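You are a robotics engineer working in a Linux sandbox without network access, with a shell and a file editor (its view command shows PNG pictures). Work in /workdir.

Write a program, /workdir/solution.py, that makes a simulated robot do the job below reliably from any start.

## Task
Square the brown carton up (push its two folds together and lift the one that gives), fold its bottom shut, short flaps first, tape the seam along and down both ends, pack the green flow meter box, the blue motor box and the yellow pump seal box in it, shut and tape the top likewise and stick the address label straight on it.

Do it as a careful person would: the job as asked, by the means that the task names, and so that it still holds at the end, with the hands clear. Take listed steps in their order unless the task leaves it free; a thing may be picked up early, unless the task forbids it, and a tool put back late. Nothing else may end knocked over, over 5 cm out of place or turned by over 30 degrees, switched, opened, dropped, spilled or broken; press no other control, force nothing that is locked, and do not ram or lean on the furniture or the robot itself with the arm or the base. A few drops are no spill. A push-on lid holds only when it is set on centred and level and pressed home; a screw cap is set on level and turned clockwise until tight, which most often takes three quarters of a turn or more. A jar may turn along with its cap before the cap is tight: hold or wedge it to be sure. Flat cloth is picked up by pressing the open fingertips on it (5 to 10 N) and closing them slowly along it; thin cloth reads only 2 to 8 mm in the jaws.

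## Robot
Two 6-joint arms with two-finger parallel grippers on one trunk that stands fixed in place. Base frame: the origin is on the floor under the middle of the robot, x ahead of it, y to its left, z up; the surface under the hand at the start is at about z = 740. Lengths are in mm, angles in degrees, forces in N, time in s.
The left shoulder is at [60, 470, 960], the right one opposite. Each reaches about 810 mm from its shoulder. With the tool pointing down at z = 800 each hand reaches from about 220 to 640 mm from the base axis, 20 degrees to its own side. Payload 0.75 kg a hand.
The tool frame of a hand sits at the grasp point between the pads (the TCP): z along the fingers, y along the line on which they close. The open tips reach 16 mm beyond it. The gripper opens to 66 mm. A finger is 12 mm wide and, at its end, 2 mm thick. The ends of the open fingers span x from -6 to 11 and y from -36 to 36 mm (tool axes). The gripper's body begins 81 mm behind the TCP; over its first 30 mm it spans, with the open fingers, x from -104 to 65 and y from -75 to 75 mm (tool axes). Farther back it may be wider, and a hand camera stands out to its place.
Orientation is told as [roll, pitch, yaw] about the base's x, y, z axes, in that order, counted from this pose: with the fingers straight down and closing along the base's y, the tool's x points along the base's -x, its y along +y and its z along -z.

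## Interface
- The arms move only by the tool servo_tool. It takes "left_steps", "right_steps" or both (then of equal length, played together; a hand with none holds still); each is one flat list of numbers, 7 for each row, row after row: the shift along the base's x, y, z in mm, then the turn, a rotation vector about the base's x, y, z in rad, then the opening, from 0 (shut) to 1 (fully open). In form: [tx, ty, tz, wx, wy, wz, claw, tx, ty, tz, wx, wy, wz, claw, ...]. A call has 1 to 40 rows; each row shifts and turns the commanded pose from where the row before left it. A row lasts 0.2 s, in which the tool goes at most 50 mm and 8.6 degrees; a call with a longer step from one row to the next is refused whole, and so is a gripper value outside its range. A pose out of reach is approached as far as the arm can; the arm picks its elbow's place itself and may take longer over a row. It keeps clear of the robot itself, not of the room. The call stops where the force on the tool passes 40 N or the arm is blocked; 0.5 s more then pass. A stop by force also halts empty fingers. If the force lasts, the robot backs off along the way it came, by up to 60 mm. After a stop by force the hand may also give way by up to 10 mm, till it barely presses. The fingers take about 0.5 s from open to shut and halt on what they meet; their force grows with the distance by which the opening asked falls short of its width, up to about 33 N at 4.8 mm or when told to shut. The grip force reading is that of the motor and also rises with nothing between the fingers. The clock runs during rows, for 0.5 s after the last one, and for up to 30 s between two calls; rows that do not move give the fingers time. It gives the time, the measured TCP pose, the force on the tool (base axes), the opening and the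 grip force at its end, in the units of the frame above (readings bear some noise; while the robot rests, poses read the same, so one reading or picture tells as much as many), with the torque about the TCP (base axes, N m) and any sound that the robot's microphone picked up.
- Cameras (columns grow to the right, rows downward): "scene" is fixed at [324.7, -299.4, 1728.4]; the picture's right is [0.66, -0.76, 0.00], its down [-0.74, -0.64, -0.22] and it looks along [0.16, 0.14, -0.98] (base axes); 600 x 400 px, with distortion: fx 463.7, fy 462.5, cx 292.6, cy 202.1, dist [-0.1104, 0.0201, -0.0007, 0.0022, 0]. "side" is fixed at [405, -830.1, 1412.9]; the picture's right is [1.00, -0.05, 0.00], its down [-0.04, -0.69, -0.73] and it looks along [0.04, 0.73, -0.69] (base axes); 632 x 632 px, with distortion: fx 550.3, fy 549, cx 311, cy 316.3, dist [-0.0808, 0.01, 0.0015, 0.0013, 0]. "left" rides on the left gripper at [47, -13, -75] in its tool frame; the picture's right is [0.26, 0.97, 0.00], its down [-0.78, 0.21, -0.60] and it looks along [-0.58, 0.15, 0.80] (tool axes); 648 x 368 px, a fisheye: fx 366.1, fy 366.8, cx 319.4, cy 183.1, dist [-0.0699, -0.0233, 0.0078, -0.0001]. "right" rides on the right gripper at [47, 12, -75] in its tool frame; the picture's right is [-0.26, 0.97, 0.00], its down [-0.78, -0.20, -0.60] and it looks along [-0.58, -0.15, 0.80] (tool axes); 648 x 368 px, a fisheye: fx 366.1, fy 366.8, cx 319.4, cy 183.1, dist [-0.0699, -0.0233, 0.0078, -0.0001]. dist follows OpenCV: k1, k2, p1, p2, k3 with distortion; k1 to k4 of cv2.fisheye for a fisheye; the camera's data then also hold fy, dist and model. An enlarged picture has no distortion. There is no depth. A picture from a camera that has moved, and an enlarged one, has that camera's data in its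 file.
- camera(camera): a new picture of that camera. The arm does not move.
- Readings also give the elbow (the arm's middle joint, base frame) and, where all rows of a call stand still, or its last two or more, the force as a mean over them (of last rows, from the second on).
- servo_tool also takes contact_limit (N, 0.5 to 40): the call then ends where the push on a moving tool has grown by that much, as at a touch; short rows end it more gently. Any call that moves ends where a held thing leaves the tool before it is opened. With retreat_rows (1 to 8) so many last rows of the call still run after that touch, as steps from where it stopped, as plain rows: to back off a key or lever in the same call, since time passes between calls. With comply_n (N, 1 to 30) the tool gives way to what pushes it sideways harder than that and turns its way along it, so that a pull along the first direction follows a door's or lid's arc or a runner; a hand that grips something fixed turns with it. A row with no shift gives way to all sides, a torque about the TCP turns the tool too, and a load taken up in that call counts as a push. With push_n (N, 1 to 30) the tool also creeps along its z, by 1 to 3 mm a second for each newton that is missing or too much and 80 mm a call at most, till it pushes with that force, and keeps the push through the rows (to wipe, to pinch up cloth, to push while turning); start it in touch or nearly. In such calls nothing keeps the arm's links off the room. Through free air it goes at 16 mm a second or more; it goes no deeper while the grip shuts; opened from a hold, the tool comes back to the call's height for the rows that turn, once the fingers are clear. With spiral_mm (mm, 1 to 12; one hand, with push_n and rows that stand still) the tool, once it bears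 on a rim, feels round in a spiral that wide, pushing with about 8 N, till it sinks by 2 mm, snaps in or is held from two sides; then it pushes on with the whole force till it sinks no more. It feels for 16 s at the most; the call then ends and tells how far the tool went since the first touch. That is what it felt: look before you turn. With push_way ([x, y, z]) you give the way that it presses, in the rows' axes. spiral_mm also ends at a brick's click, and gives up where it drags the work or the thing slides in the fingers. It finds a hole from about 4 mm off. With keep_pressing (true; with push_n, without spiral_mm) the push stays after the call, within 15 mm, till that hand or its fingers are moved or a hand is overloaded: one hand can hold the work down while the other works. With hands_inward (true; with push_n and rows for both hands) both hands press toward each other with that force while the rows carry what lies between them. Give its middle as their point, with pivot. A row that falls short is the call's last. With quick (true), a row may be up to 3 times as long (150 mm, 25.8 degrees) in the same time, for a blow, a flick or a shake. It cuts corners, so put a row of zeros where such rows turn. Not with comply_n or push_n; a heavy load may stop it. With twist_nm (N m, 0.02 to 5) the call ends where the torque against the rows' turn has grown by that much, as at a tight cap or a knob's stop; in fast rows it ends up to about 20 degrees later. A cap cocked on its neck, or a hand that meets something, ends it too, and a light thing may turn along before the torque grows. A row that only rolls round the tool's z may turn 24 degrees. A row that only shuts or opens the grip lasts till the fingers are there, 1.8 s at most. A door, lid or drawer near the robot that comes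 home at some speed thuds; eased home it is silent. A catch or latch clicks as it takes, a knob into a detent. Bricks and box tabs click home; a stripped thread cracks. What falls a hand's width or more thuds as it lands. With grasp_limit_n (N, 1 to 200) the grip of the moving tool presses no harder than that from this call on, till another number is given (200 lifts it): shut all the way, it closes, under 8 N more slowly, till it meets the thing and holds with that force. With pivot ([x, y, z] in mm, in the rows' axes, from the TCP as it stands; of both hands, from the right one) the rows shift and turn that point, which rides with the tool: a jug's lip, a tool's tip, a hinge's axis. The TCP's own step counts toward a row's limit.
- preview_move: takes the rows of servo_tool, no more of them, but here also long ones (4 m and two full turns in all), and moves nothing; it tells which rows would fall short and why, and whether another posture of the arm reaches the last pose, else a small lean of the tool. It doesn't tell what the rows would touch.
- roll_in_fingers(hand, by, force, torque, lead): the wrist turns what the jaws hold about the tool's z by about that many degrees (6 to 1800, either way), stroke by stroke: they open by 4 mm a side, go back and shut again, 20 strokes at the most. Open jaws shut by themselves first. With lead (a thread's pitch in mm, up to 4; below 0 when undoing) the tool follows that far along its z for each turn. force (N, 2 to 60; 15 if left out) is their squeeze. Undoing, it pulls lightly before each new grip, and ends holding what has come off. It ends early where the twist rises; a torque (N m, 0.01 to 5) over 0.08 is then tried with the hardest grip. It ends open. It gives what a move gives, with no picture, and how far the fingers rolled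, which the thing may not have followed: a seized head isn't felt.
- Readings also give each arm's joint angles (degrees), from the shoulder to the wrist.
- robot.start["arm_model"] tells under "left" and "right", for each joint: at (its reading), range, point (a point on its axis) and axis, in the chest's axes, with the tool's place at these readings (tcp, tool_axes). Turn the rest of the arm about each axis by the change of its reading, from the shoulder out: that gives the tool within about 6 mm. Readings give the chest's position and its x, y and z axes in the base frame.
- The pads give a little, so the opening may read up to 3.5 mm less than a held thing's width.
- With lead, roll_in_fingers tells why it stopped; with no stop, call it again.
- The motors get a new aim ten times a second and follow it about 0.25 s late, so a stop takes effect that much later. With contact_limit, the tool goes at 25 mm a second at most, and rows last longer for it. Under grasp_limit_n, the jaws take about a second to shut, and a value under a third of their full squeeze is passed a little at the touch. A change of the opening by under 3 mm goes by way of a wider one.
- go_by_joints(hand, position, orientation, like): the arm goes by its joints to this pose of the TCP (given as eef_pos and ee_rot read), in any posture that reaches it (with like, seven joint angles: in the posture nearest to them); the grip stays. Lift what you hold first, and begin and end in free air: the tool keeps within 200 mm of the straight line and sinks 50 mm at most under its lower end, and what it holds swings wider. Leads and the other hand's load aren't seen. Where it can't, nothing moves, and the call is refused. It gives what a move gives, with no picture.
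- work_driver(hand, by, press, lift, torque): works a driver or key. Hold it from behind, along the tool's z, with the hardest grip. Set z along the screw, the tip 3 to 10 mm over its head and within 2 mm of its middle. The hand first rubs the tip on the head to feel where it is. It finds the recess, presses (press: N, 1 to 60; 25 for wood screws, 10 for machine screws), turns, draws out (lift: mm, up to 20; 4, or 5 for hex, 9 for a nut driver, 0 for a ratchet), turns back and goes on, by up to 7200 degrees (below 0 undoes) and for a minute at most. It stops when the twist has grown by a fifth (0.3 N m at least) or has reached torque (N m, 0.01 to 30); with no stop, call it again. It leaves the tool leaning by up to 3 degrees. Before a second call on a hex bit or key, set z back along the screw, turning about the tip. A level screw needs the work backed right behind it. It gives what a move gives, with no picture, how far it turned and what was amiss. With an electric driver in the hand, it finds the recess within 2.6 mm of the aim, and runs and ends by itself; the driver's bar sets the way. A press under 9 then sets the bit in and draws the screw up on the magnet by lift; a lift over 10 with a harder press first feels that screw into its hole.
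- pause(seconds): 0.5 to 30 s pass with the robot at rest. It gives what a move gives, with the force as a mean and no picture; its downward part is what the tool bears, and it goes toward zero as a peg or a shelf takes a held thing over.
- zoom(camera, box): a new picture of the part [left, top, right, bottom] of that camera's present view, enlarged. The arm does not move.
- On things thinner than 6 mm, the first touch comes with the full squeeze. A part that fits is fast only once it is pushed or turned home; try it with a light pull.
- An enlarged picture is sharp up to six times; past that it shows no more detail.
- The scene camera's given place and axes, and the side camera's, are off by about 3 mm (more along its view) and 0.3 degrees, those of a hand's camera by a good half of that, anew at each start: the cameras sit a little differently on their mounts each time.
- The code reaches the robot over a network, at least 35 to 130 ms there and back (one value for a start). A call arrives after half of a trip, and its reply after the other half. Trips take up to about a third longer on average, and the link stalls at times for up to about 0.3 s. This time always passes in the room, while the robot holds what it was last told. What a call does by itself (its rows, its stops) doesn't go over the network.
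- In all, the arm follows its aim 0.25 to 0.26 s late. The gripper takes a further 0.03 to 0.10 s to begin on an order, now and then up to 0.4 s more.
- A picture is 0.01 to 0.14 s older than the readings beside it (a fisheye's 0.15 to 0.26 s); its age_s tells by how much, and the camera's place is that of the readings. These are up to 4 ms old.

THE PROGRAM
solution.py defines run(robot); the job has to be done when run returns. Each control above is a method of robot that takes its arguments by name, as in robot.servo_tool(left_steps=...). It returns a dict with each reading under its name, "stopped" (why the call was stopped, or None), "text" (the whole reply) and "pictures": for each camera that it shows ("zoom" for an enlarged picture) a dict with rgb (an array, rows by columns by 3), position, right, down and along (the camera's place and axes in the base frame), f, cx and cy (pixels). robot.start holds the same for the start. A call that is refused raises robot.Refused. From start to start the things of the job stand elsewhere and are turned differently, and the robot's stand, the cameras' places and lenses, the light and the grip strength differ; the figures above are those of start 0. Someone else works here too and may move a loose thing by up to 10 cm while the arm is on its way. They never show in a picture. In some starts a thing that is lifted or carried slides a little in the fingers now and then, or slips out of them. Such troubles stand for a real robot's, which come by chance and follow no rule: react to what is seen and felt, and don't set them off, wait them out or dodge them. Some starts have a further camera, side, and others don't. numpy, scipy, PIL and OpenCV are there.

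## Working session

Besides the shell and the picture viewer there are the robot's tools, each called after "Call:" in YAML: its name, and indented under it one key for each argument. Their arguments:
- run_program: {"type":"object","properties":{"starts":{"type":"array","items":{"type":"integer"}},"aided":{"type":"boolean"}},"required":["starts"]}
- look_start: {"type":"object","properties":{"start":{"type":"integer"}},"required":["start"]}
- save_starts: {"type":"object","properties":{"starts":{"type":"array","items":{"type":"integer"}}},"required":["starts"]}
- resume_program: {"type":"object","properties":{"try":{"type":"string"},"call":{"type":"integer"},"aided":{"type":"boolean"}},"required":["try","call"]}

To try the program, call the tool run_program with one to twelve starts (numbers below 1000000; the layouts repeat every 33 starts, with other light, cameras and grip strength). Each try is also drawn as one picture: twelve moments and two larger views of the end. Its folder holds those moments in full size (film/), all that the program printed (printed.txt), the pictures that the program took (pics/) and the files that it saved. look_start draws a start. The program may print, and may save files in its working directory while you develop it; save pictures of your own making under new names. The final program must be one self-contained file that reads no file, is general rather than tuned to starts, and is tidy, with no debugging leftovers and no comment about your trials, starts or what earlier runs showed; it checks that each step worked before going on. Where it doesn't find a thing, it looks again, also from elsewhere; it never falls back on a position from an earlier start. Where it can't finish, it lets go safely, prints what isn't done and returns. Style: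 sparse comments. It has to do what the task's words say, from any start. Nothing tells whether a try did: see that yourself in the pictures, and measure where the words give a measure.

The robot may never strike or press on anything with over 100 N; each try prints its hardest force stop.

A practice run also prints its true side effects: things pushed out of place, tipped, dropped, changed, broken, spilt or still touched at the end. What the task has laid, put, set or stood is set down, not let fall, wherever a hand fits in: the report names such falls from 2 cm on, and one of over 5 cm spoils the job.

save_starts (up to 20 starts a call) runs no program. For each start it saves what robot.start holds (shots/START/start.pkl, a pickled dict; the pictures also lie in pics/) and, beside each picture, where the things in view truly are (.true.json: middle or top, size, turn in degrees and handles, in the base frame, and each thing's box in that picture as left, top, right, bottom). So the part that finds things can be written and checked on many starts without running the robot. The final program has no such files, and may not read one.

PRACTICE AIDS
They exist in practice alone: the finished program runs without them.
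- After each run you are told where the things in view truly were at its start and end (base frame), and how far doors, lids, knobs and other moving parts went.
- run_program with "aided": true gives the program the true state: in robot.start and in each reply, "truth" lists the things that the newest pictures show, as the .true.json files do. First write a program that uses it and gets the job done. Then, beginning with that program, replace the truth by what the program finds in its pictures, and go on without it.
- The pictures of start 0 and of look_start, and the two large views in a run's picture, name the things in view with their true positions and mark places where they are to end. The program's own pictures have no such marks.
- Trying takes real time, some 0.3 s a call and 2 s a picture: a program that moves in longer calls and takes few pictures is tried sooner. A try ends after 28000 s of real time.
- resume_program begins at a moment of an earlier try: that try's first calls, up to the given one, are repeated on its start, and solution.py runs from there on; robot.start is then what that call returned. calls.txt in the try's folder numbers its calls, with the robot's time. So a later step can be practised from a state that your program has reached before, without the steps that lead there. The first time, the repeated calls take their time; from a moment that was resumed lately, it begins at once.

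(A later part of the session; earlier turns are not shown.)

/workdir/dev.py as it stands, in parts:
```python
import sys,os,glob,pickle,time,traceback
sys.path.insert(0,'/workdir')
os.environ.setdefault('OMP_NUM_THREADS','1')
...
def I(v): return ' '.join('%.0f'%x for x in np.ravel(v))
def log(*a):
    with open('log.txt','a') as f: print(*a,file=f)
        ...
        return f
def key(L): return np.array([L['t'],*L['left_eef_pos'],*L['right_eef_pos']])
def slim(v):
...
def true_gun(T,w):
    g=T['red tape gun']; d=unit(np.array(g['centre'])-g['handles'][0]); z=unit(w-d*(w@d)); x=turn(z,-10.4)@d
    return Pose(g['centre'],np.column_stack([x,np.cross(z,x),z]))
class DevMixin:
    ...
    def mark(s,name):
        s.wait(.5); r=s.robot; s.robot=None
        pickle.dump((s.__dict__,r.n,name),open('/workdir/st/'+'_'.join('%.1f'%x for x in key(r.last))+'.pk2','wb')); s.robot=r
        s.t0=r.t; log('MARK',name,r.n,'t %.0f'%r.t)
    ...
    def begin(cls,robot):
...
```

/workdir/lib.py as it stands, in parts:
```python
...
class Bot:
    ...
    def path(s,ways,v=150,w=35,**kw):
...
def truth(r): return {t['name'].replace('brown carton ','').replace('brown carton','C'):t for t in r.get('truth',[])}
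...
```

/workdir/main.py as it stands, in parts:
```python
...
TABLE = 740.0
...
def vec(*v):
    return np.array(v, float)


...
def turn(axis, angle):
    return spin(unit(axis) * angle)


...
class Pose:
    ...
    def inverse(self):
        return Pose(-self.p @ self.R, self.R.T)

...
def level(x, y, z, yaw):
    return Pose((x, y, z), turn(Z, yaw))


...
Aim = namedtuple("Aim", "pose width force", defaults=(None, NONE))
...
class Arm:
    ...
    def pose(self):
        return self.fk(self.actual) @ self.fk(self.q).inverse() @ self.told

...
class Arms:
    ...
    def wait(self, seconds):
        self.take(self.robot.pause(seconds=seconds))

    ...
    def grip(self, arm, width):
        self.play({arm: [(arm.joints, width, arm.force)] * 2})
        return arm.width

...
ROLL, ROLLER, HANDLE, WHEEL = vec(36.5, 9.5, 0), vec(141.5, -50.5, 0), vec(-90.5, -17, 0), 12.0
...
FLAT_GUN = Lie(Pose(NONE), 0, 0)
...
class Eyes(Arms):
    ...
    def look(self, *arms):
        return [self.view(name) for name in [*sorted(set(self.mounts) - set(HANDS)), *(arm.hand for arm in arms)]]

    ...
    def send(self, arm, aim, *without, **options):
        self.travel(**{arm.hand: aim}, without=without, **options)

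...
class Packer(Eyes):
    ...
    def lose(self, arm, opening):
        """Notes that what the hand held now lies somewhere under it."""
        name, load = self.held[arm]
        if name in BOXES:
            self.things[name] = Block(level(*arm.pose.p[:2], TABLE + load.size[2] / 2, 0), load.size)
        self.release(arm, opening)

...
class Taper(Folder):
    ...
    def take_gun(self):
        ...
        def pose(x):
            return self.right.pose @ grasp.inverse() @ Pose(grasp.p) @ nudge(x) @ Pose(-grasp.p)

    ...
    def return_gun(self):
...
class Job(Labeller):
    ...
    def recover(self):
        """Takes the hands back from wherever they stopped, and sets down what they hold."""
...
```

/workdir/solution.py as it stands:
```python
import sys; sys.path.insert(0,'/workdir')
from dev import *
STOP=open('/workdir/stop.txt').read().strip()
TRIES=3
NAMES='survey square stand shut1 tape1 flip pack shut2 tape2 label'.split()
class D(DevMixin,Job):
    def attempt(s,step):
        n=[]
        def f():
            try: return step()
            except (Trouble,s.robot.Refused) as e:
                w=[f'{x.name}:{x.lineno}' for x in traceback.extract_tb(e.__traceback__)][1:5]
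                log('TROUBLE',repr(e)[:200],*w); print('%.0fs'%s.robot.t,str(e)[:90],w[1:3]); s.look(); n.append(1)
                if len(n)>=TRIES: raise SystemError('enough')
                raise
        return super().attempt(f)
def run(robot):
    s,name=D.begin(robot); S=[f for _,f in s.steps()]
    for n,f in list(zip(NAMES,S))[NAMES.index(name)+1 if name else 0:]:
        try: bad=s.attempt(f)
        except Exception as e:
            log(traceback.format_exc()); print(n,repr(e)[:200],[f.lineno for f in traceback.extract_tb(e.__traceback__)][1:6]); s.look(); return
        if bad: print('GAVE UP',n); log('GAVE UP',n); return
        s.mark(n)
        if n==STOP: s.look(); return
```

```bash
cd /workdir; cat > exp_drop.py <<'EOF'
import sys; sys.path.insert(0,'/workdir')
from dev import *
class D(DevMixin,Job):
    def lay_gun(s,p,lie=FLAT_GUN):
        T=s.robot.truth.get('red tape gun'); log('  gun',I([*p.p,p.yaw]),lie.tip,T and (I(T['centre']),T['yaw'],T['tilt'])); super().lay_gun(p,lie)
def run(robot):
    s,name=D.begin(robot); rng=np.random.default_rng(int(abs(robot.start['left_eef_pos'][0])*10))
    s.attempt(s.survey); s.mark('survey')
    s.take_gun(); arm=s.right
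    R=turn(Z,-30)@turn(X,rng.uniform(-25,25))@turn(Y,-rng.uniform(12,50))@np.column_stack([-Z,X,-Y])
    g=Pose(vec(rng.uniform(420,500),rng.uniform(-560,-470),TABLE+rng.uniform(70,130))-R@ROLLER,R)
    s.send(arm,Aim(g@s.held[arm][1].pose.inverse()))
    s.grip(arm,45); s.wait(2); s.mark('dropped')
    s.lose(arm,40); s.lay_gun(level(*arm.pose.p[:2],TABLE+29,0)); s.recover()
    def f():
        s.t0=s.robot.t
        try: s.return_gun()
        except Exception as e:
            log('TROUBLE',repr(e)[:200],[f'{x.name}:{x.lineno}' for x in traceback.extract_tb(e.__traceback__)][1:5]); print(repr(e)[:100]); raise
    for _ in range(2):
        try: f(); print('back'); break
        except Trouble: s.recover()
    s.look()
EOF
cp exp_drop.py solution.py
```

```text
(no output)
```

Call:
run_program:
  starts: [0,2,3,5,6,8,9,13]
  aided: true

```text
start 0: the program crashed; ended at 83 s after 62 calls; force stops 0; side effects: pk gun is still touched; picture: runs/085_start0/film.png
truly, at the start (base frame, mm): brown carton middle [444.0, -203.0, 742.0], turned -72.0 degrees; green flow meter box middle [384.0, -13.0, 759.0], turned 19.0 degrees; brown carton inside top [402.0, -216.0, 823.0], turned -72.0 degrees; blue motor box middle [574.0, -26.0, 760.0], turned -4.0 degrees; yellow pump seal box middle [324.0, 103.0, 754.0], turned 104.0 degrees; address label middle [533.0, 118.0, 815.0], turned -97.0 degrees; label feeder middle [566.0, 113.0, 777.0], turned -97.0 degrees; brown carton left bottom flap middle [353.0, -205.0, 748.0], turned to 0.0 degrees (shut 90.0, open 0.0); brown carton front bottom flap middle [357.0, -230.0, 742.0], turned to 0.0 degrees (shut 90.0, open 0.0); brown carton left wall middle [437.0, -179.0, 748.0], turned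 to 2.0 degrees (shut 90.0, open 0.0); brown carton left top flap middle [520.0, -152.0, 748.0], turned to 0.0 degrees (shut 90.0, open 0.0); brown carton back bottom flap middle [406.0, -383.0, 751.0], turned to 0.0 degrees (shut 90.0, open 0.0); brown carton front top flap middle [531.0, -175.0, 742.0], turned to 0.0 degrees (shut 90.0, open 0.0); brown carton back wall middle [493.0, -355.0, 751.0], turned to 178.0 degrees (shut 90.0, open 0.0); brown carton right bottom flap middle [417.0, -405.0, 745.0], turned to -0.0 degrees (shut 90.0, open 0.0); brown carton right wall middle [500.0, -379.0, 745.0], turned to 2.0 degrees (shut 90.0, open 0.0)
truly, at the end (base frame, mm): brown carton middle [444.0, -203.0, 742.0], turned -72.0 degrees; green flow meter box middle [384.0, -13.0, 759.0], turned 19.0 degrees; brown carton inside top [402.0, -216.0, 823.0], turned -72.0 degrees; blue motor box middle [574.0, -26.0, 760.0], turned -4.0 degrees; yellow pump seal box middle [324.0, 103.0, 754.0], turned 104.0 degrees; address label middle [533.0, 118.0, 815.0], turned -97.0 degrees; red tape gun middle [413.0, -544.0, 987.0], turned -35.0 degrees; brown carton right bottom flap middle [417.0, -405.0, 745.0], turned to -0.0 degrees (shut 90.0, open 0.0); brown carton back bottom flap middle [406.0, -383.0, 751.0], turned to 0.0 degrees (shut 90.0, open 0.0); brown carton right wall middle [500.0, -379.0, 745.0], turned to 2.0 degrees (shut 90.0, open 0.0); brown carton back wall middle [493.0, -355.0, 751.0], turned to 178.0 degrees (shut 90.0, open 0.0); brown carton right top flap middle [584.0, -352.0, 745.0], turned to -0.0 degrees (shut 90.0, open 0.0); brown carton back top flap middle [580.0, -327.0, 751.0], turned to 0.0 degrees (shut 90.0, open 0.0); brown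 carton front bottom flap middle [357.0, -230.0, 742.0], turned to 0.0 degrees (shut 90.0, open 0.0); brown carton left bottom flap middle [353.0, -205.0, 748.0], turned to 0.0 degrees (shut 90.0, open 0.0); torn diaphragm middle [370.0, 860.0, 748.0], turned -90.0 degrees
truly, parts that move: brown carton left bottom flap turns from 90 (shut) to 0 (open) degrees: 0 at the start, 0 to 0 on the way, 0 at the end; brown carton front bottom flap turns from 90 (shut) to 0 (open) degrees: 0 at the start, 0 to 0 on the way, 0 at the end; brown carton left wall turns from 90 (shut) to 0 (open) degrees: 2 at the start, 2 to 2 on the way, 2 at the end; brown carton left top flap turns from 90 (shut) to 0 (open) degrees: 0 at the start, 0 to 0 on the way, 0 at the end; brown carton back bottom flap turns from 90 (shut) to 0 (open) degrees: 0 at the start, 0 to 0 on the way, 0 at the end; brown carton front top flap turns from 90 (shut) to 0 (open) degrees: 0 at the start, 0 to 0 on the way, 0 at the end; brown carton back wall turns from 90 (shut) to 0 (open) degrees: 178 at the start, 178 to 178 on the way, 178 at the end; brown carton right bottom flap turns from 90 (shut) to 0 (open) degrees: -0 at the start, -0 to -0 on the way, -0 at the end
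Traceback (most recent call last):
  File "solution.py", line 12, in run
    s.send(arm,Aim(g@s.held[arm][1].pose.inverse()))
    ~~~~~~^^^^^^^^^^^^^^^^^^^^^^^^^^^^^^^^^^^^^^^^^^
  File "/workdir/main.py", line 858, in send
    self.travel(**{arm.hand: aim}, without=without, **options)
    ~~~~~~~~~~~^^^^^^^^^^^^^^^^^^^^^^^^^^^^^^^^^^^^^^^^^^^^^^^
  File "/workdir/main.py", line 855, in travel
    self.sweep(routes, **options)
    ~~~~~~~~~~^^^^^^^^^^^^^^^^^^^
  File "/workdir/main.py", line 412, in sweep
    self.play({arm: track + track[-1:] * (n - len(track)) for arm, track in tracks.items()})
    ~~~~~~~~~^^^^^^^^^^^^^^^^^^^^^^^^^^^^^^^^^^^^^^^^^^^^^^^^^^^^^^^^^^^^^^^^^^^^^^^^^^^^^^^
  File "/workdir/dev.py", line 52, in play
    log(f"#{s.robot.n} {s.robot.t:.0f}s {st.f_code.co_name}:{st.f_lineno}",*[f"{a.hand[0].upper()} {I(goal[a].p)} e {I(a.pose.p-goal[a].p)} r{norm(between(goal[a].R,a.pose.R)):.0f} w{a.width:.0f} f{norm(vec(*s.robot.last[a.hand+'_force'])):.0f}"+(f" F {I(tracks[a][-1][2])}" if norm(tracks[a][-1][2]) else '')+' |' for a in tracks],s.tstr(),'STOP '+s.robot.last['stopped'][:150] if s.robot.last['stopped'] else '',*re.findall('heard.*',s.robot.last['text']))
                                                                                                                                                                                                                                                                                                                                            ~~~~~~^^
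  File "/workdir/dev.py", line 41, in tstr
    o=[x for x in o if not x.endswith('=90') and x[:2]!='lw']+['G',f(G,B),'est',f(E,s.carton)]
                                                                                ~^^^^^^^^^^^^
  File "/workdir/dev.py", line 40, in <lambda>
    f=lambda G,B:I([*(B.local(G(*ROLLER))-(0,0,TOP)),np.degrees(np.arctan2(G.u@B.u,-G.u[2])),np.degrees(np.arcsin(G.w[2]))])
                      ^^^^^^^
AttributeError: 'NoneType' object has no attribute 'local'

start 2: the program crashed; ended at 79 s after 59 calls; force stops 0; side effects: pk gun is still touched; picture: runs/085_start2/film.png
truly, at the start (base frame, mm): brown carton middle [437.0, -243.0, 742.0], turned -11.0 degrees; green flow meter box middle [439.0, 201.0, 759.0], turned -140.0 degrees; brown carton inside top [429.0, -287.0, 823.0], turned -11.0 degrees; blue motor box middle [463.0, -39.0, 760.0], turned 143.0 degrees; yellow pump seal box middle [316.0, -53.0, 754.0], turned -109.0 degrees; address label middle [568.0, 113.0, 815.0], turned -72.0 degrees; brown carton left wall middle [413.0, -239.0, 748.0], turned to 2.0 degrees (shut 90.0, open 0.0); brown carton left bottom flap middle [396.0, -324.0, 748.0], turned to 0.0 degrees (shut 90.0, open 0.0); brown carton front bottom flap middle [420.0, -333.0, 742.0], turned to 0.0 degrees (shut 90.0, open 0.0); brown carton left top flap middle [430.0, -153.0, 748.0], turned to 0.0 degrees (shut 90.0, open 0.0); brown carton front top flap middle [455.0, -154.0, 742.0], turned to 0.0 degrees (shut 90.0, open 0.0); label feeder middle [599.0, 123.0, 777.0], turned -72.0 degrees; brown carton back wall middle [594.0, -274.0, 751.0], turned to 178.0 degrees (shut 90.0, open 0.0); brown carton back bottom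 flap middle [576.0, -364.0, 751.0], turned to 0.0 degrees (shut 90.0, open 0.0); brown carton back top flap middle [612.0, -185.0, 751.0], turned to 0.0 degrees (shut 90.0, open 0.0)
truly, at the end (base frame, mm): brown carton middle [437.0, -243.0, 742.0], turned -11.0 degrees; green flow meter box middle [439.0, 201.0, 759.0], turned -140.0 degrees; brown carton inside top [429.0, -287.0, 823.0], turned -11.0 degrees; blue motor box middle [463.0, -39.0, 760.0], turned 143.0 degrees; yellow pump seal box middle [316.0, -53.0, 754.0], turned -109.0 degrees; address label middle [568.0, 113.0, 815.0], turned -72.0 degrees; red tape gun middle [490.0, -479.0, 960.0], turned -85.0 degrees; brown carton back bottom flap middle [576.0, -364.0, 751.0], turned to 0.0 degrees (shut 90.0, open 0.0); brown carton front bottom flap middle [420.0, -333.0, 742.0], turned to 0.0 degrees (shut 90.0, open 0.0); brown carton left bottom flap middle [396.0, -324.0, 748.0], turned to 0.0 degrees (shut 90.0, open 0.0); brown carton back wall middle [594.0, -274.0, 751.0], turned to 178.0 degrees (shut 90.0, open 0.0); brown carton left wall middle [413.0, -239.0, 748.0], turned to 2.0 degrees (shut 90.0, open 0.0); brown carton back top flap middle [612.0, -185.0, 751.0], turned to 0.0 degrees (shut 90.0, open 0.0); brown carton left top flap middle [430.0, -153.0, 748.0], turned to 0.0 degrees (shut 90.0, open 0.0); brown carton front top flap middle [455.0, -154.0, 742.0], turned to 0.0 degrees (shut 90.0, open 0.0); brown carton right top flap middle [636.0, -194.0, 745.0], turned to -0.0 degrees (shut 90.0, open 0.0)
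truly, parts that move: brown carton left wall turns from 90 (shut) to 0 (open) degrees: 2 at the start, 2 to 2 on the way, 2 at the end; brown carton left bottom flap turns from 90 (shut) to 0 (open) degrees: 0 at the start, 0 to 0 on the way, 0 at the end; brown carton front bottom flap turns from 90 (shut) to 0 (open) degrees: 0 at the start, 0 to 0 on the way, 0 at the end; brown carton left top flap turns from 90 (shut) to 0 (open) degrees: 0 at the start, 0 to 0 on the way, 0 at the end; brown carton front top flap turns from 90 (shut) to 0 (open) degrees: 0 at the start, 0 to 0 on the way, 0 at the end; brown carton back wall turns from 90 (shut) to 0 (open) degrees: 178 at the start, 178 to 178 on the way, 178 at the end; brown carton back bottom flap turns from 90 (shut) to 0 (open) degrees: 0 at the start, 0 to 0 on the way, 0 at the end; brown carton back top flap turns from 90 (shut) to 0 (open) degrees: 0 at the start, 0 to 0 on the way, 0 at the end
Traceback (most recent call last):
  File "solution.py", line 12, in run
    s.send(arm,Aim(g@s.held[arm][1].pose.inverse()))
    ~~~~~~^^^^^^^^^^^^^^^^^^^^^^^^^^^^^^^^^^^^^^^^^^
  File "/workdir/main.py", line 858, in send
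    self.travel(**{arm.hand: aim}, without=without, **options)
    ~~~~~~~~~~~^^^^^^^^^^^^^^^^^^^^^^^^^^^^^^^^^^^^^^^^^^^^^^^
  File "/workdir/main.py", line 855, in travel
    self.sweep(routes, **options)
    ~~~~~~~~~~^^^^^^^^^^^^^^^^^^^
  File "/workdir/main.py", line 412, in sweep
    self.play({arm: track + track[-1:] * (n - len(track)) for arm, track in tracks.items()})
    ~~~~~~~~~^^^^^^^^^^^^^^^^^^^^^^^^^^^^^^^^^^^^^^^^^^^^^^^^^^^^^^^^^^^^^^^^^^^^^^^^^^^^^^^
  File "/workdir/dev.py", line 52, in play
    log(f"#{s.robot.n} {s.robot.t:.0f}s {st.f_code.co_name}:{st.f_lineno}",*[f"{a.hand[0].upper()} {I(goal[a].p)} e {I(a.pose.p-goal[a].p)} r{norm(between(goal[a].R,a.pose.R)):.0f} w{a.width:.0f} f{norm(vec(*s.robot.last[a.hand+'_force'])):.0f}"+(f" F {I(tracks[a][-1][2])}" if norm(tracks[a][-1][2]) else '')+' |' for a in tracks],s.tstr(),'STOP '+s.robot.last['stopped'][:150] if s.robot.last['stopped'] else '',*re.findall('heard.*',s.robot.last['text']))
                                                                                                                                                                                                                                                                                                                                            ~~~~~~^^
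  File "/workdir/dev.py", line 41, in tstr
    o=[x for x in o if not x.endswith('=90') and x[:2]!='lw']+['G',f(G,B),'est',f(E,s.carton)]
                                                                                ~^^^^^^^^^^^^
  File "/workdir/dev.py", line 40, in <lambda>
    f=lambda G,B:I([*(B.local(G(*ROLLER))-(0,0,TOP)),np.degrees(np.arctan2(G.u@B.u,-G.u[2])),np.degrees(np.arcsin(G.w[2]))])
                      ^^^^^^^
AttributeError: 'NoneType' object has no attribute 'local'

start 3: the program crashed; ended at 81 s after 60 calls; force stops 0; side effects: pk gun is still touched; picture: runs/085_start3/film.png
truly, at the start (base frame, mm): brown carton middle [455.0, -151.0, 742.0], turned -90.0 degrees; green flow meter box middle [321.0, 191.0, 759.0], turned 165.0 degrees; brown carton inside top [410.0, -151.0, 823.0], turned -90.0 degrees; blue motor box middle [414.0, 177.0, 760.0], turned 81.0 degrees; yellow pump seal box middle [555.0, 5.0, 754.0], turned -178.0 degrees; address label middle [518.0, 160.0, 815.0], turned -90.0 degrees; brown carton back wall middle [455.0, -311.0, 751.0], turned to 178.0 degrees (shut 90.0, open 0.0); brown carton back top flap middle [546.0, -311.0, 751.0], turned to 0.0 degrees (shut 90.0, open 0.0); brown carton back bottom flap middle [363.0, -311.0, 751.0], turned to 0.0 degrees (shut 90.0, open 0.0); brown carton right bottom flap middle [367.0, -336.0, 745.0], turned to -0.0 degrees (shut 90.0, open 0.0); brown carton left wall middle [455.0, -126.0, 748.0], turned to 2.0 degrees (shut 90.0, open 0.0); brown carton front top flap middle [546.0, -151.0, 742.0], turned to 0.0 degrees (shut 90.0, open 0.0); brown carton front bottom flap middle [363.0, -151.0, 742.0], turned to 0.0 degrees (shut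 90.0, open 0.0); brown carton left top flap middle [542.0, -126.0, 748.0], turned to 0.0 degrees (shut 90.0, open 0.0); brown carton left bottom flap middle [367.0, -126.0, 748.0], turned to 0.0 degrees (shut 90.0, open 0.0); label feeder middle [551.0, 160.0, 777.0], turned -90.0 degrees
truly, at the end (base frame, mm): brown carton middle [455.0, -151.0, 742.0], turned -90.0 degrees; green flow meter box middle [321.0, 191.0, 759.0], turned 165.0 degrees; brown carton inside top [410.0, -151.0, 823.0], turned -90.0 degrees; blue motor box middle [414.0, 177.0, 760.0], turned 81.0 degrees; yellow pump seal box middle [555.0, 5.0, 754.0], turned -178.0 degrees; address label middle [518.0, 160.0, 815.0], turned -90.0 degrees; red tape gun middle [489.0, -442.0, 1001.0], turned -54.0 degrees; brown carton right wall middle [454.0, -336.0, 745.0], turned to 2.0 degrees (shut 90.0, open 0.0); brown carton back wall middle [455.0, -311.0, 751.0], turned to 178.0 degrees (shut 90.0, open 0.0); brown carton right top flap middle [542.0, -336.0, 745.0], turned to -0.0 degrees (shut 90.0, open 0.0); brown carton back top flap middle [546.0, -311.0, 751.0], turned to 0.0 degrees (shut 90.0, open 0.0); brown carton right bottom flap middle [367.0, -336.0, 745.0], turned to -0.0 degrees (shut 90.0, open 0.0); brown carton back bottom flap middle [363.0, -311.0, 751.0], turned to 0.0 degrees (shut 90.0, open 0.0); brown carton front top flap middle [546.0, -151.0, 742.0], turned to 0.0 degrees (shut 90.0, open 0.0); brown carton front bottom flap middle [363.0, -151.0, 742.0], turned to 0.0 degrees (shut 90.0, open 0.0); brown carton left wall middle [455.0, -126.0, 748.0], turned to 2.0 degrees (shut 90.0, open 0.0)
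truly, parts that move: brown carton back wall turns from 90 (shut) to 0 (open) degrees: 178 at the start, 178 to 178 on the way, 178 at the end; brown carton back top flap turns from 90 (shut) to 0 (open) degrees: 0 at the start, 0 to 0 on the way, 0 at the end; brown carton back bottom flap turns from 90 (shut) to 0 (open) degrees: 0 at the start, 0 to 0 on the way, 0 at the end; brown carton right bottom flap turns from 90 (shut) to 0 (open) degrees: -0 at the start, -0 to -0 on the way, -0 at the end; brown carton left wall turns from 90 (shut) to 0 (open) degrees: 2 at the start, 2 to 2 on the way, 2 at the end; brown carton front top flap turns from 90 (shut) to 0 (open) degrees: 0 at the start, 0 to 0 on the way, 0 at the end; brown carton front bottom flap turns from 90 (shut) to 0 (open) degrees: 0 at the start, 0 to 0 on the way, 0 at the end; brown carton left top flap turns from 90 (shut) to 0 (open) degrees: 0 at the start, 0 to 0 on the way, 0 at the end
Traceback (most recent call last):
  File "solution.py", line 12, in run
    s.send(arm,Aim(g@s.held[arm][1].pose.inverse()))
    ~~~~~~^^^^^^^^^^^^^^^^^^^^^^^^^^^^^^^^^^^^^^^^^^
  File "/workdir/main.py", line 858, in send
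    self.travel(**{arm.hand: aim}, without=without, **options)
    ~~~~~~~~~~~^^^^^^^^^^^^^^^^^^^^^^^^^^^^^^^^^^^^^^^^^^^^^^^
  File "/workdir/main.py", line 855, in travel
    self.sweep(routes, **options)
    ~~~~~~~~~~^^^^^^^^^^^^^^^^^^^
  File "/workdir/main.py", line 412, in sweep
    self.play({arm: track + track[-1:] * (n - len(track)) for arm, track in tracks.items()})
    ~~~~~~~~~^^^^^^^^^^^^^^^^^^^^^^^^^^^^^^^^^^^^^^^^^^^^^^^^^^^^^^^^^^^^^^^^^^^^^^^^^^^^^^^
  File "/workdir/dev.py", line 52, in play
    log(f"#{s.robot.n} {s.robot.t:.0f}s {st.f_code.co_name}:{st.f_lineno}",*[f"{a.hand[0].upper()} {I(goal[a].p)} e {I(a.pose.p-goal[a].p)} r{norm(between(goal[a].R,a.pose.R)):.0f} w{a.width:.0f} f{norm(vec(*s.robot.last[a.hand+'_force'])):.0f}"+(f" F {I(tracks[a][-1][2])}" if norm(tracks[a][-1][2]) else '')+' |' for a in tracks],s.tstr(),'STOP '+s.robot.last['stopped'][:150] if s.robot.last['stopped'] else '',*re.findall('heard.*',s.robot.last['text']))
                                                                                                                                                                                                                                                                                                                                            ~~~~~~^^
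  File "/workdir/dev.py", line 41, in tstr
    o=[x for x in o if not x.endswith('=90') and x[:2]!='lw']+['G',f(G,B),'est',f(E,s.carton)]
                                                                                ~^^^^^^^^^^^^
  File "/workdir/dev.py", line 40, in <lambda>
    f=lambda G,B:I([*(B.local(G(*ROLLER))-(0,0,TOP)),np.degrees(np.arctan2(G.u@B.u,-G.u[2])),np.degrees(np.arcsin(G.w[2]))])
                      ^^^^^^^
AttributeError: 'NoneType' object has no attribute 'local'

start 5: the program crashed; ended at 86 s after 61 calls; force stops 0; side effects: pk gun is still touched; picture: runs/085_start5/film.png
truly, at the start (base frame, mm): brown carton middle [380.0, -180.0, 742.0], turned -90.0 degrees; green flow meter box middle [337.0, 102.0, 759.0], turned -162.0 degrees; brown carton inside top [335.0, -180.0, 823.0], turned -90.0 degrees; blue motor box middle [365.0, 189.0, 760.0], turned -115.0 degrees; yellow pump seal box middle [535.0, -29.0, 754.0], turned -147.0 degrees; address label middle [468.0, 110.0, 815.0], turned -90.0 degrees; brown carton back wall middle [380.0, -340.0, 751.0], turned to 178.0 degrees (shut 90.0, open 0.0); brown carton back top flap middle [471.0, -340.0, 751.0], turned to 0.0 degrees (shut 90.0, open 0.0); brown carton back bottom flap middle [289.0, -340.0, 751.0], turned to 0.0 degrees (shut 90.0, open 0.0); label feeder middle [501.0, 110.0, 777.0], turned -90.0 degrees; brown carton left wall middle [380.0, -155.0, 748.0], turned to 2.0 degrees (shut 90.0, open 0.0); brown carton front top flap middle [471.0, -180.0, 742.0], turned to 0.0 degrees (shut 90.0, open 0.0); brown carton left top flap middle [467.0, -155.0, 748.0], turned to 0.0 degrees (shut 90.0, open 0.0); brown carton front bottom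 flap middle [289.0, -180.0, 742.0], turned to 0.0 degrees (shut 90.0, open 0.0); brown carton left bottom flap middle [293.0, -155.0, 748.0], turned to 0.0 degrees (shut 90.0, open 0.0); red tape gun middle [399.0, -616.0, 769.0], turned 10.0 degrees
truly, at the end (base frame, mm): brown carton middle [380.0, -180.0, 742.0], turned -90.0 degrees; green flow meter box middle [337.0, 102.0, 759.0], turned -162.0 degrees; brown carton inside top [335.0, -180.0, 823.0], turned -90.0 degrees; blue motor box middle [365.0, 189.0, 760.0], turned -115.0 degrees; yellow pump seal box middle [535.0, -29.0, 754.0], turned -147.0 degrees; address label middle [468.0, 110.0, 815.0], turned -90.0 degrees; red tape gun middle [435.0, -534.0, 970.0], turned -3.0 degrees; brown carton right top flap middle [467.0, -365.0, 745.0], turned to -0.0 degrees (shut 90.0, open 0.0); brown carton back wall middle [380.0, -340.0, 751.0], turned to 178.0 degrees (shut 90.0, open 0.0); brown carton back top flap middle [471.0, -340.0, 751.0], turned to 0.0 degrees (shut 90.0, open 0.0); brown carton back bottom flap middle [289.0, -340.0, 751.0], turned to 0.0 degrees (shut 90.0, open 0.0); torn diaphragm middle [320.0, 860.0, 748.0], turned -90.0 degrees; brown carton front top flap middle [471.0, -180.0, 742.0], turned to 0.0 degrees (shut 90.0, open 0.0); brown carton front bottom flap middle [289.0, -180.0, 742.0], turned to 0.0 degrees (shut 90.0, open 0.0); brown carton left wall middle [380.0, -155.0, 748.0], turned to 2.0 degrees (shut 90.0, open 0.0); brown carton left top flap middle [467.0, -155.0, 748.0], turned to 0.0 degrees (shut 90.0, open 0.0)
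truly, parts that move: brown carton back wall turns from 90 (shut) to 0 (open) degrees: 178 at the start, 178 to 178 on the way, 178 at the end; brown carton back top flap turns from 90 (shut) to 0 (open) degrees: 0 at the start, 0 to 0 on the way, 0 at the end; brown carton back bottom flap turns from 90 (shut) to 0 (open) degrees: 0 at the start, 0 to 0 on the way, 0 at the end; brown carton left wall turns from 90 (shut) to 0 (open) degrees: 2 at the start, 2 to 2 on the way, 2 at the end; brown carton front top flap turns from 90 (shut) to 0 (open) degrees: 0 at the start, 0 to 0 on the way, 0 at the end; brown carton left top flap turns from 90 (shut) to 0 (open) degrees: 0 at the start, 0 to 0 on the way, 0 at the end; brown carton front bottom flap turns from 90 (shut) to 0 (open) degrees: 0 at the start, 0 to 0 on the way, 0 at the end; brown carton left bottom flap turns from 90 (shut) to 0 (open) degrees: 0 at the start, 0 to 0 on the way, 0 at the end
Traceback (most recent call last):
  File "solution.py", line 12, in run
    s.send(arm,Aim(g@s.held[arm][1].pose.inverse()))
    ~~~~~~^^^^^^^^^^^^^^^^^^^^^^^^^^^^^^^^^^^^^^^^^^
  File "/workdir/main.py", line 858, in send
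    self.travel(**{arm.hand: aim}, without=without, **options)
    ~~~~~~~~~~~^^^^^^^^^^^^^^^^^^^^^^^^^^^^^^^^^^^^^^^^^^^^^^^
  File "/workdir/main.py", line 855, in travel
    self.sweep(routes, **options)
    ~~~~~~~~~~^^^^^^^^^^^^^^^^^^^
  File "/workdir/main.py", line 412, in sweep
    self.play({arm: track + track[-1:] * (n - len(track)) for arm, track in tracks.items()})
    ~~~~~~~~~^^^^^^^^^^^^^^^^^^^^^^^^^^^^^^^^^^^^^^^^^^^^^^^^^^^^^^^^^^^^^^^^^^^^^^^^^^^^^^^
  File "/workdir/dev.py", line 52, in play
    log(f"#{s.robot.n} {s.robot.t:.0f}s {st.f_code.co_name}:{st.f_lineno}",*[f"{a.hand[0].upper()} {I(goal[a].p)} e {I(a.pose.p-goal[a].p)} r{norm(between(goal[a].R,a.pose.R)):.0f} w{a.width:.0f} f{norm(vec(*s.robot.last[a.hand+'_force'])):.0f}"+(f" F {I(tracks[a][-1][2])}" if norm(tracks[a][-1][2]) else '')+' |' for a in tracks],s.tstr(),'STOP '+s.robot.last['stopped'][:150] if s.robot.last['stopped'] else '',*re.findall('heard.*',s.robot.last['text']))
                                                                                                                                                                                                                                                                                                                                            ~~~~~~^^
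  File "/workdir/dev.py", line 41, in tstr
    o=[x for x in o if not x.endswith('=90') and x[:2]!='lw']+['G',f(G,B),'est',f(E,s.carton)]
                                                                                ~^^^^^^^^^^^^
  File "/workdir/dev.py", line 40, in <lambda>
    f=lambda G,B:I([*(B.local(G(*ROLLER))-(0,0,TOP)),np.degrees(np.arctan2(G.u@B.u,-G.u[2])),np.degrees(np.arcsin(G.w[2]))])
                      ^^^^^^^
AttributeError: 'NoneType' object has no attribute 'local'

start 6: the program crashed; ended at 85 s after 61 calls; force stops 0; side effects: pk gun is still touched; picture: runs/085_start6/film.png
truly, at the start (base frame, mm): brown carton middle [480.0, -130.0, 742.0], turned -90.0 degrees; green flow meter box middle [340.0, 173.0, 759.0], turned 74.0 degrees; brown carton inside top [435.0, -130.0, 823.0], turned -90.0 degrees; blue motor box middle [580.0, 19.0, 760.0], turned 104.0 degrees; yellow pump seal box middle [415.0, 55.0, 754.0], turned 104.0 degrees; address label middle [568.0, 160.0, 815.0], turned -90.0 degrees; brown carton back bottom flap middle [389.0, -290.0, 751.0], turned to 0.0 degrees (shut 90.0, open 0.0); brown carton right bottom flap middle [393.0, -315.0, 745.0], turned to -0.0 degrees (shut 90.0, open 0.0); brown carton front bottom flap middle [389.0, -130.0, 742.0], turned to 0.0 degrees (shut 90.0, open 0.0); brown carton left bottom flap middle [393.0, -105.0, 748.0], turned to 0.0 degrees (shut 90.0, open 0.0); brown carton back wall middle [480.0, -290.0, 751.0], turned to 178.0 degrees (shut 90.0, open 0.0); brown carton right wall middle [480.0, -315.0, 745.0], turned to 2.0 degrees (shut 90.0, open 0.0); brown carton left wall middle [480.0, -105.0, 748.0], turned to 2.0 degrees (shut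 90.0, open 0.0); brown carton back top flap middle [571.0, -290.0, 751.0], turned to 0.0 degrees (shut 90.0, open 0.0); label feeder middle [601.0, 160.0, 777.0], turned -90.0 degrees; brown carton right top flap middle [568.0, -315.0, 745.0], turned to -0.0 degrees (shut 90.0, open 0.0)
truly, at the end (base frame, mm): brown carton middle [480.0, -130.0, 742.0], turned -90.0 degrees; green flow meter box middle [340.0, 173.0, 759.0], turned 74.0 degrees; brown carton inside top [435.0, -130.0, 823.0], turned -90.0 degrees; blue motor box middle [580.0, 19.0, 760.0], turned 104.0 degrees; yellow pump seal box middle [415.0, 55.0, 754.0], turned 104.0 degrees; address label middle [568.0, 160.0, 815.0], turned -90.0 degrees; red tape gun middle [453.0, -503.0, 972.0], turned -13.0 degrees; brown carton right bottom flap middle [393.0, -315.0, 745.0], turned to -0.0 degrees (shut 90.0, open 0.0); brown carton right wall middle [480.0, -315.0, 745.0], turned to 2.0 degrees (shut 90.0, open 0.0); brown carton back bottom flap middle [389.0, -290.0, 751.0], turned to 0.0 degrees (shut 90.0, open 0.0); brown carton back wall middle [480.0, -290.0, 751.0], turned to 178.0 degrees (shut 90.0, open 0.0); brown carton back top flap middle [571.0, -290.0, 751.0], turned to 0.0 degrees (shut 90.0, open 0.0); torn diaphragm middle [420.0, 910.0, 748.0], turned -90.0 degrees; brown carton front bottom flap middle [389.0, -130.0, 742.0], turned to 0.0 degrees (shut 90.0, open 0.0)
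truly, parts that move: brown carton back bottom flap turns from 90 (shut) to 0 (open) degrees: 0 at the start, 0 to 0 on the way, 0 at the end; brown carton right bottom flap turns from 90 (shut) to 0 (open) degrees: -0 at the start, -0 to -0 on the way, -0 at the end; brown carton front bottom flap turns from 90 (shut) to 0 (open) degrees: 0 at the start, 0 to 0 on the way, 0 at the end; brown carton left bottom flap turns from 90 (shut) to 0 (open) degrees: 0 at the start, 0 to 0 on the way, 0 at the end; brown carton back wall turns from 90 (shut) to 0 (open) degrees: 178 at the start, 178 to 178 on the way, 178 at the end; brown carton right wall turns from 90 (shut) to 0 (open) degrees: 2 at the start, 2 to 2 on the way, 2 at the end; brown carton left wall turns from 90 (shut) to 0 (open) degrees: 2 at the start, 2 to 2 on the way, 2 at the end; brown carton back top flap turns from 90 (shut) to 0 (open) degrees: 0 at the start, 0 to 0 on the way, 0 at the end
Traceback (most recent call last):
  File "solution.py", line 12, in run
    s.send(arm,Aim(g@s.held[arm][1].pose.inverse()))
    ~~~~~~^^^^^^^^^^^^^^^^^^^^^^^^^^^^^^^^^^^^^^^^^^
  File "/workdir/main.py", line 858, in send
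    self.travel(**{arm.hand: aim}, without=without, **options)
    ~~~~~~~~~~~^^^^^^^^^^^^^^^^^^^^^^^^^^^^^^^^^^^^^^^^^^^^^^^
  File "/workdir/main.py", line 855, in travel
    self.sweep(routes, **options)
    ~~~~~~~~~~^^^^^^^^^^^^^^^^^^^
  File "/workdir/main.py", line 412, in sweep
    self.play({arm: track + track[-1:] * (n - len(track)) for arm, track in tracks.items()})
    ~~~~~~~~~^^^^^^^^^^^^^^^^^^^^^^^^^^^^^^^^^^^^^^^^^^^^^^^^^^^^^^^^^^^^^^^^^^^^^^^^^^^^^^^
  File "/workdir/dev.py", line 52, in play
    log(f"#{s.robot.n} {s.robot.t:.0f}s {st.f_code.co_name}:{st.f_lineno}",*[f"{a.hand[0].upper()} {I(goal[a].p)} e {I(a.pose.p-goal[a].p)} r{norm(between(goal[a].R,a.pose.R)):.0f} w{a.width:.0f} f{norm(vec(*s.robot.last[a.hand+'_force'])):.0f}"+(f" F {I(tracks[a][-1][2])}" if norm(tracks[a][-1][2]) else '')+' |' for a in tracks],s.tstr(),'STOP '+s.robot.last['stopped'][:150] if s.robot.last['stopped'] else '',*re.findall('heard.*',s.robot.last['text']))
                                                                                                                                                                                                                                                                                                                                            ~~~~~~^^
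  File "/workdir/dev.py", line 41, in tstr
    o=[x for x in o if not x.endswith('=90') and x[:2]!='lw']+['G',f(G,B),'est',f(E,s.carton)]
                                                                                ~^^^^^^^^^^^^
  File "/workdir/dev.py", line 40, in <lambda>
    f=lambda G,B:I([*(B.local(G(*ROLLER))-(0,0,TOP)),np.degrees(np.arctan2(G.u@B.u,-G.u[2])),np.degrees(np.arcsin(G.w[2]))])
                      ^^^^^^^
AttributeError: 'NoneType' object has no attribute 'local'

start 8: the program crashed; ended at 83 s after 60 calls; force stops 0; side effects: pk gun is still touched; picture: runs/085_start8/film.png
truly, at the start (base frame, mm): green flow meter box middle [316.0, 23.0, 759.0], turned 63.0 degrees; brown carton inside top [465.0, -185.0, 823.0], turned -88.0 degrees; blue motor box middle [381.0, 128.0, 760.0], turned 26.0 degrees; yellow pump seal box middle [478.0, 30.0, 754.0], turned -9.0 degrees; address label middle [497.0, 168.0, 815.0], turned -105.0 degrees; brown carton left bottom flap middle [421.0, -161.0, 748.0], turned to 0.0 degrees (shut 90.0, open 0.0); brown carton front bottom flap middle [418.0, -187.0, 742.0], turned to 0.0 degrees (shut 90.0, open 0.0); brown carton left wall middle [509.0, -159.0, 748.0], turned to 2.0 degrees (shut 90.0, open 0.0); brown carton back bottom flap middle [423.0, -346.0, 751.0], turned to 0.0 degrees (shut 90.0, open 0.0); brown carton right bottom flap middle [427.0, -371.0, 745.0], turned to -0.0 degrees (shut 90.0, open 0.0); brown carton back wall middle [514.0, -344.0, 751.0], turned to 178.0 degrees (shut 90.0, open 0.0); brown carton left top flap middle [596.0, -157.0, 748.0], turned to 0.0 degrees (shut 90.0, open 0.0); brown carton front top flap middle [601.0, -182.0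, 742.0], turned to 0.0 degrees (shut 90.0, open 0.0); brown carton right wall middle [515.0, -369.0, 745.0], turned to 2.0 degrees (shut 90.0, open 0.0); label feeder middle [529.0, 159.0, 777.0], turned -105.0 degrees; brown carton back top flap middle [605.0, -341.0, 751.0], turned to 0.0 degrees (shut 90.0, open 0.0)
truly, at the end (base frame, mm): brown carton middle [510.0, -184.0, 742.0], turned -88.0 degrees; green flow meter box middle [316.0, 23.0, 759.0], turned 63.0 degrees; brown carton inside top [465.0, -185.0, 823.0], turned -88.0 degrees; blue motor box middle [381.0, 128.0, 760.0], turned 26.0 degrees; yellow pump seal box middle [478.0, 30.0, 754.0], turned -9.0 degrees; address label middle [497.0, 168.0, 815.0], turned -105.0 degrees; red tape gun middle [479.0, -646.0, 852.0], turned -9.0 degrees; brown carton right bottom flap middle [427.0, -371.0, 745.0], turned to -0.0 degrees (shut 90.0, open 0.0); brown carton right wall middle [515.0, -369.0, 745.0], turned to 2.0 degrees (shut 90.0, open 0.0); brown carton back bottom flap middle [423.0, -346.0, 751.0], turned to 0.0 degrees (shut 90.0, open 0.0); brown carton back wall middle [514.0, -344.0, 751.0], turned to 178.0 degrees (shut 90.0, open 0.0); brown carton right top flap middle [602.0, -367.0, 745.0], turned to -0.0 degrees (shut 90.0, open 0.0); brown carton back top flap middle [605.0, -341.0, 751.0], turned to 0.0 degrees (shut 90.0, open 0.0); torn diaphragm middle [370.0, 860.0, 748.0], turned -90.0 degrees
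truly, parts that move: brown carton left bottom flap turns from 90 (shut) to 0 (open) degrees: 0 at the start, 0 to 0 on the way, 0 at the end; brown carton front bottom flap turns from 90 (shut) to 0 (open) degrees: 0 at the start, 0 to 0 on the way, 0 at the end; brown carton left wall turns from 90 (shut) to 0 (open) degrees: 2 at the start, 2 to 2 on the way, 2 at the end; brown carton back bottom flap turns from 90 (shut) to 0 (open) degrees: 0 at the start, 0 to 0 on the way, 0 at the end; brown carton right bottom flap turns from 90 (shut) to 0 (open) degrees: -0 at the start, -0 to -0 on the way, -0 at the end; brown carton back wall turns from 90 (shut) to 0 (open) degrees: 178 at the start, 178 to 178 on the way, 178 at the end; brown carton left top flap turns from 90 (shut) to 0 (open) degrees: 0 at the start, 0 to 0 on the way, 0 at the end; brown carton front top flap turns from 90 (shut) to 0 (open) degrees: 0 at the start, 0 to 0 on the way, 0 at the end
Traceback (most recent call last):
  File "solution.py", line 12, in run
    s.send(arm,Aim(g@s.held[arm][1].pose.inverse()))
    ~~~~~~^^^^^^^^^^^^^^^^^^^^^^^^^^^^^^^^^^^^^^^^^^
  File "/workdir/main.py", line 858, in send
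    self.travel(**{arm.hand: aim}, without=without, **options)
    ~~~~~~~~~~~^^^^^^^^^^^^^^^^^^^^^^^^^^^^^^^^^^^^^^^^^^^^^^^
  File "/workdir/main.py", line 852, in travel
    raise Trouble("the %s hand cannot reach %s" % (arm.hand, aim.pose.p.round()))
main.Trouble: the right hand cannot reach [ 333. -457.  954.]

start 9: the program crashed; ended at 87 s after 60 calls; force stops 0; side effects: pk gun is still touched; picture: runs/085_start9/film.png
truly, at the start (base frame, mm): brown carton middle [480.0, -195.0, 742.0], turned -57.0 degrees; green flow meter box middle [349.0, 56.0, 759.0], turned -45.0 degrees; brown carton inside top [443.0, -219.0, 823.0], turned -57.0 degrees; blue motor box middle [308.0, -64.0, 760.0], turned 152.0 degrees; yellow pump seal box middle [331.0, 191.0, 754.0], turned 12.0 degrees; address label middle [537.0, 99.0, 815.0], turned -66.0 degrees; brown carton left bottom flap middle [393.0, -222.0, 748.0], turned to 0.0 degrees (shut 90.0, open 0.0); brown carton front bottom flap middle [404.0, -245.0, 742.0], turned to 0.0 degrees (shut 90.0, open 0.0); brown carton left wall middle [466.0, -174.0, 748.0], turned to 2.0 degrees (shut 90.0, open 0.0); brown carton left top flap middle [540.0, -126.0, 748.0], turned to 0.0 degrees (shut 90.0, open 0.0); brown carton back bottom flap middle [491.0, -379.0, 751.0], turned to 0.0 degrees (shut 90.0, open 0.0); brown carton front top flap middle [557.0, -145.0, 742.0], turned to 0.0 degrees (shut 90.0, open 0.0); brown carton back wall middle [567.0, -329.0, 751.0], turned to 178.0 degrees (shut 90.0, open 0.0); brown carton right bottom flap middle [508.0, -398.0, 745.0], turned to -0.0 degrees (shut 90.0, open 0.0); label feeder middle [567.0, 113.0, 777.0], turned -66.0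 degrees; brown carton back top flap middle [644.0, -279.0, 751.0], turned to 0.0 degrees (shut 90.0, open 0.0)
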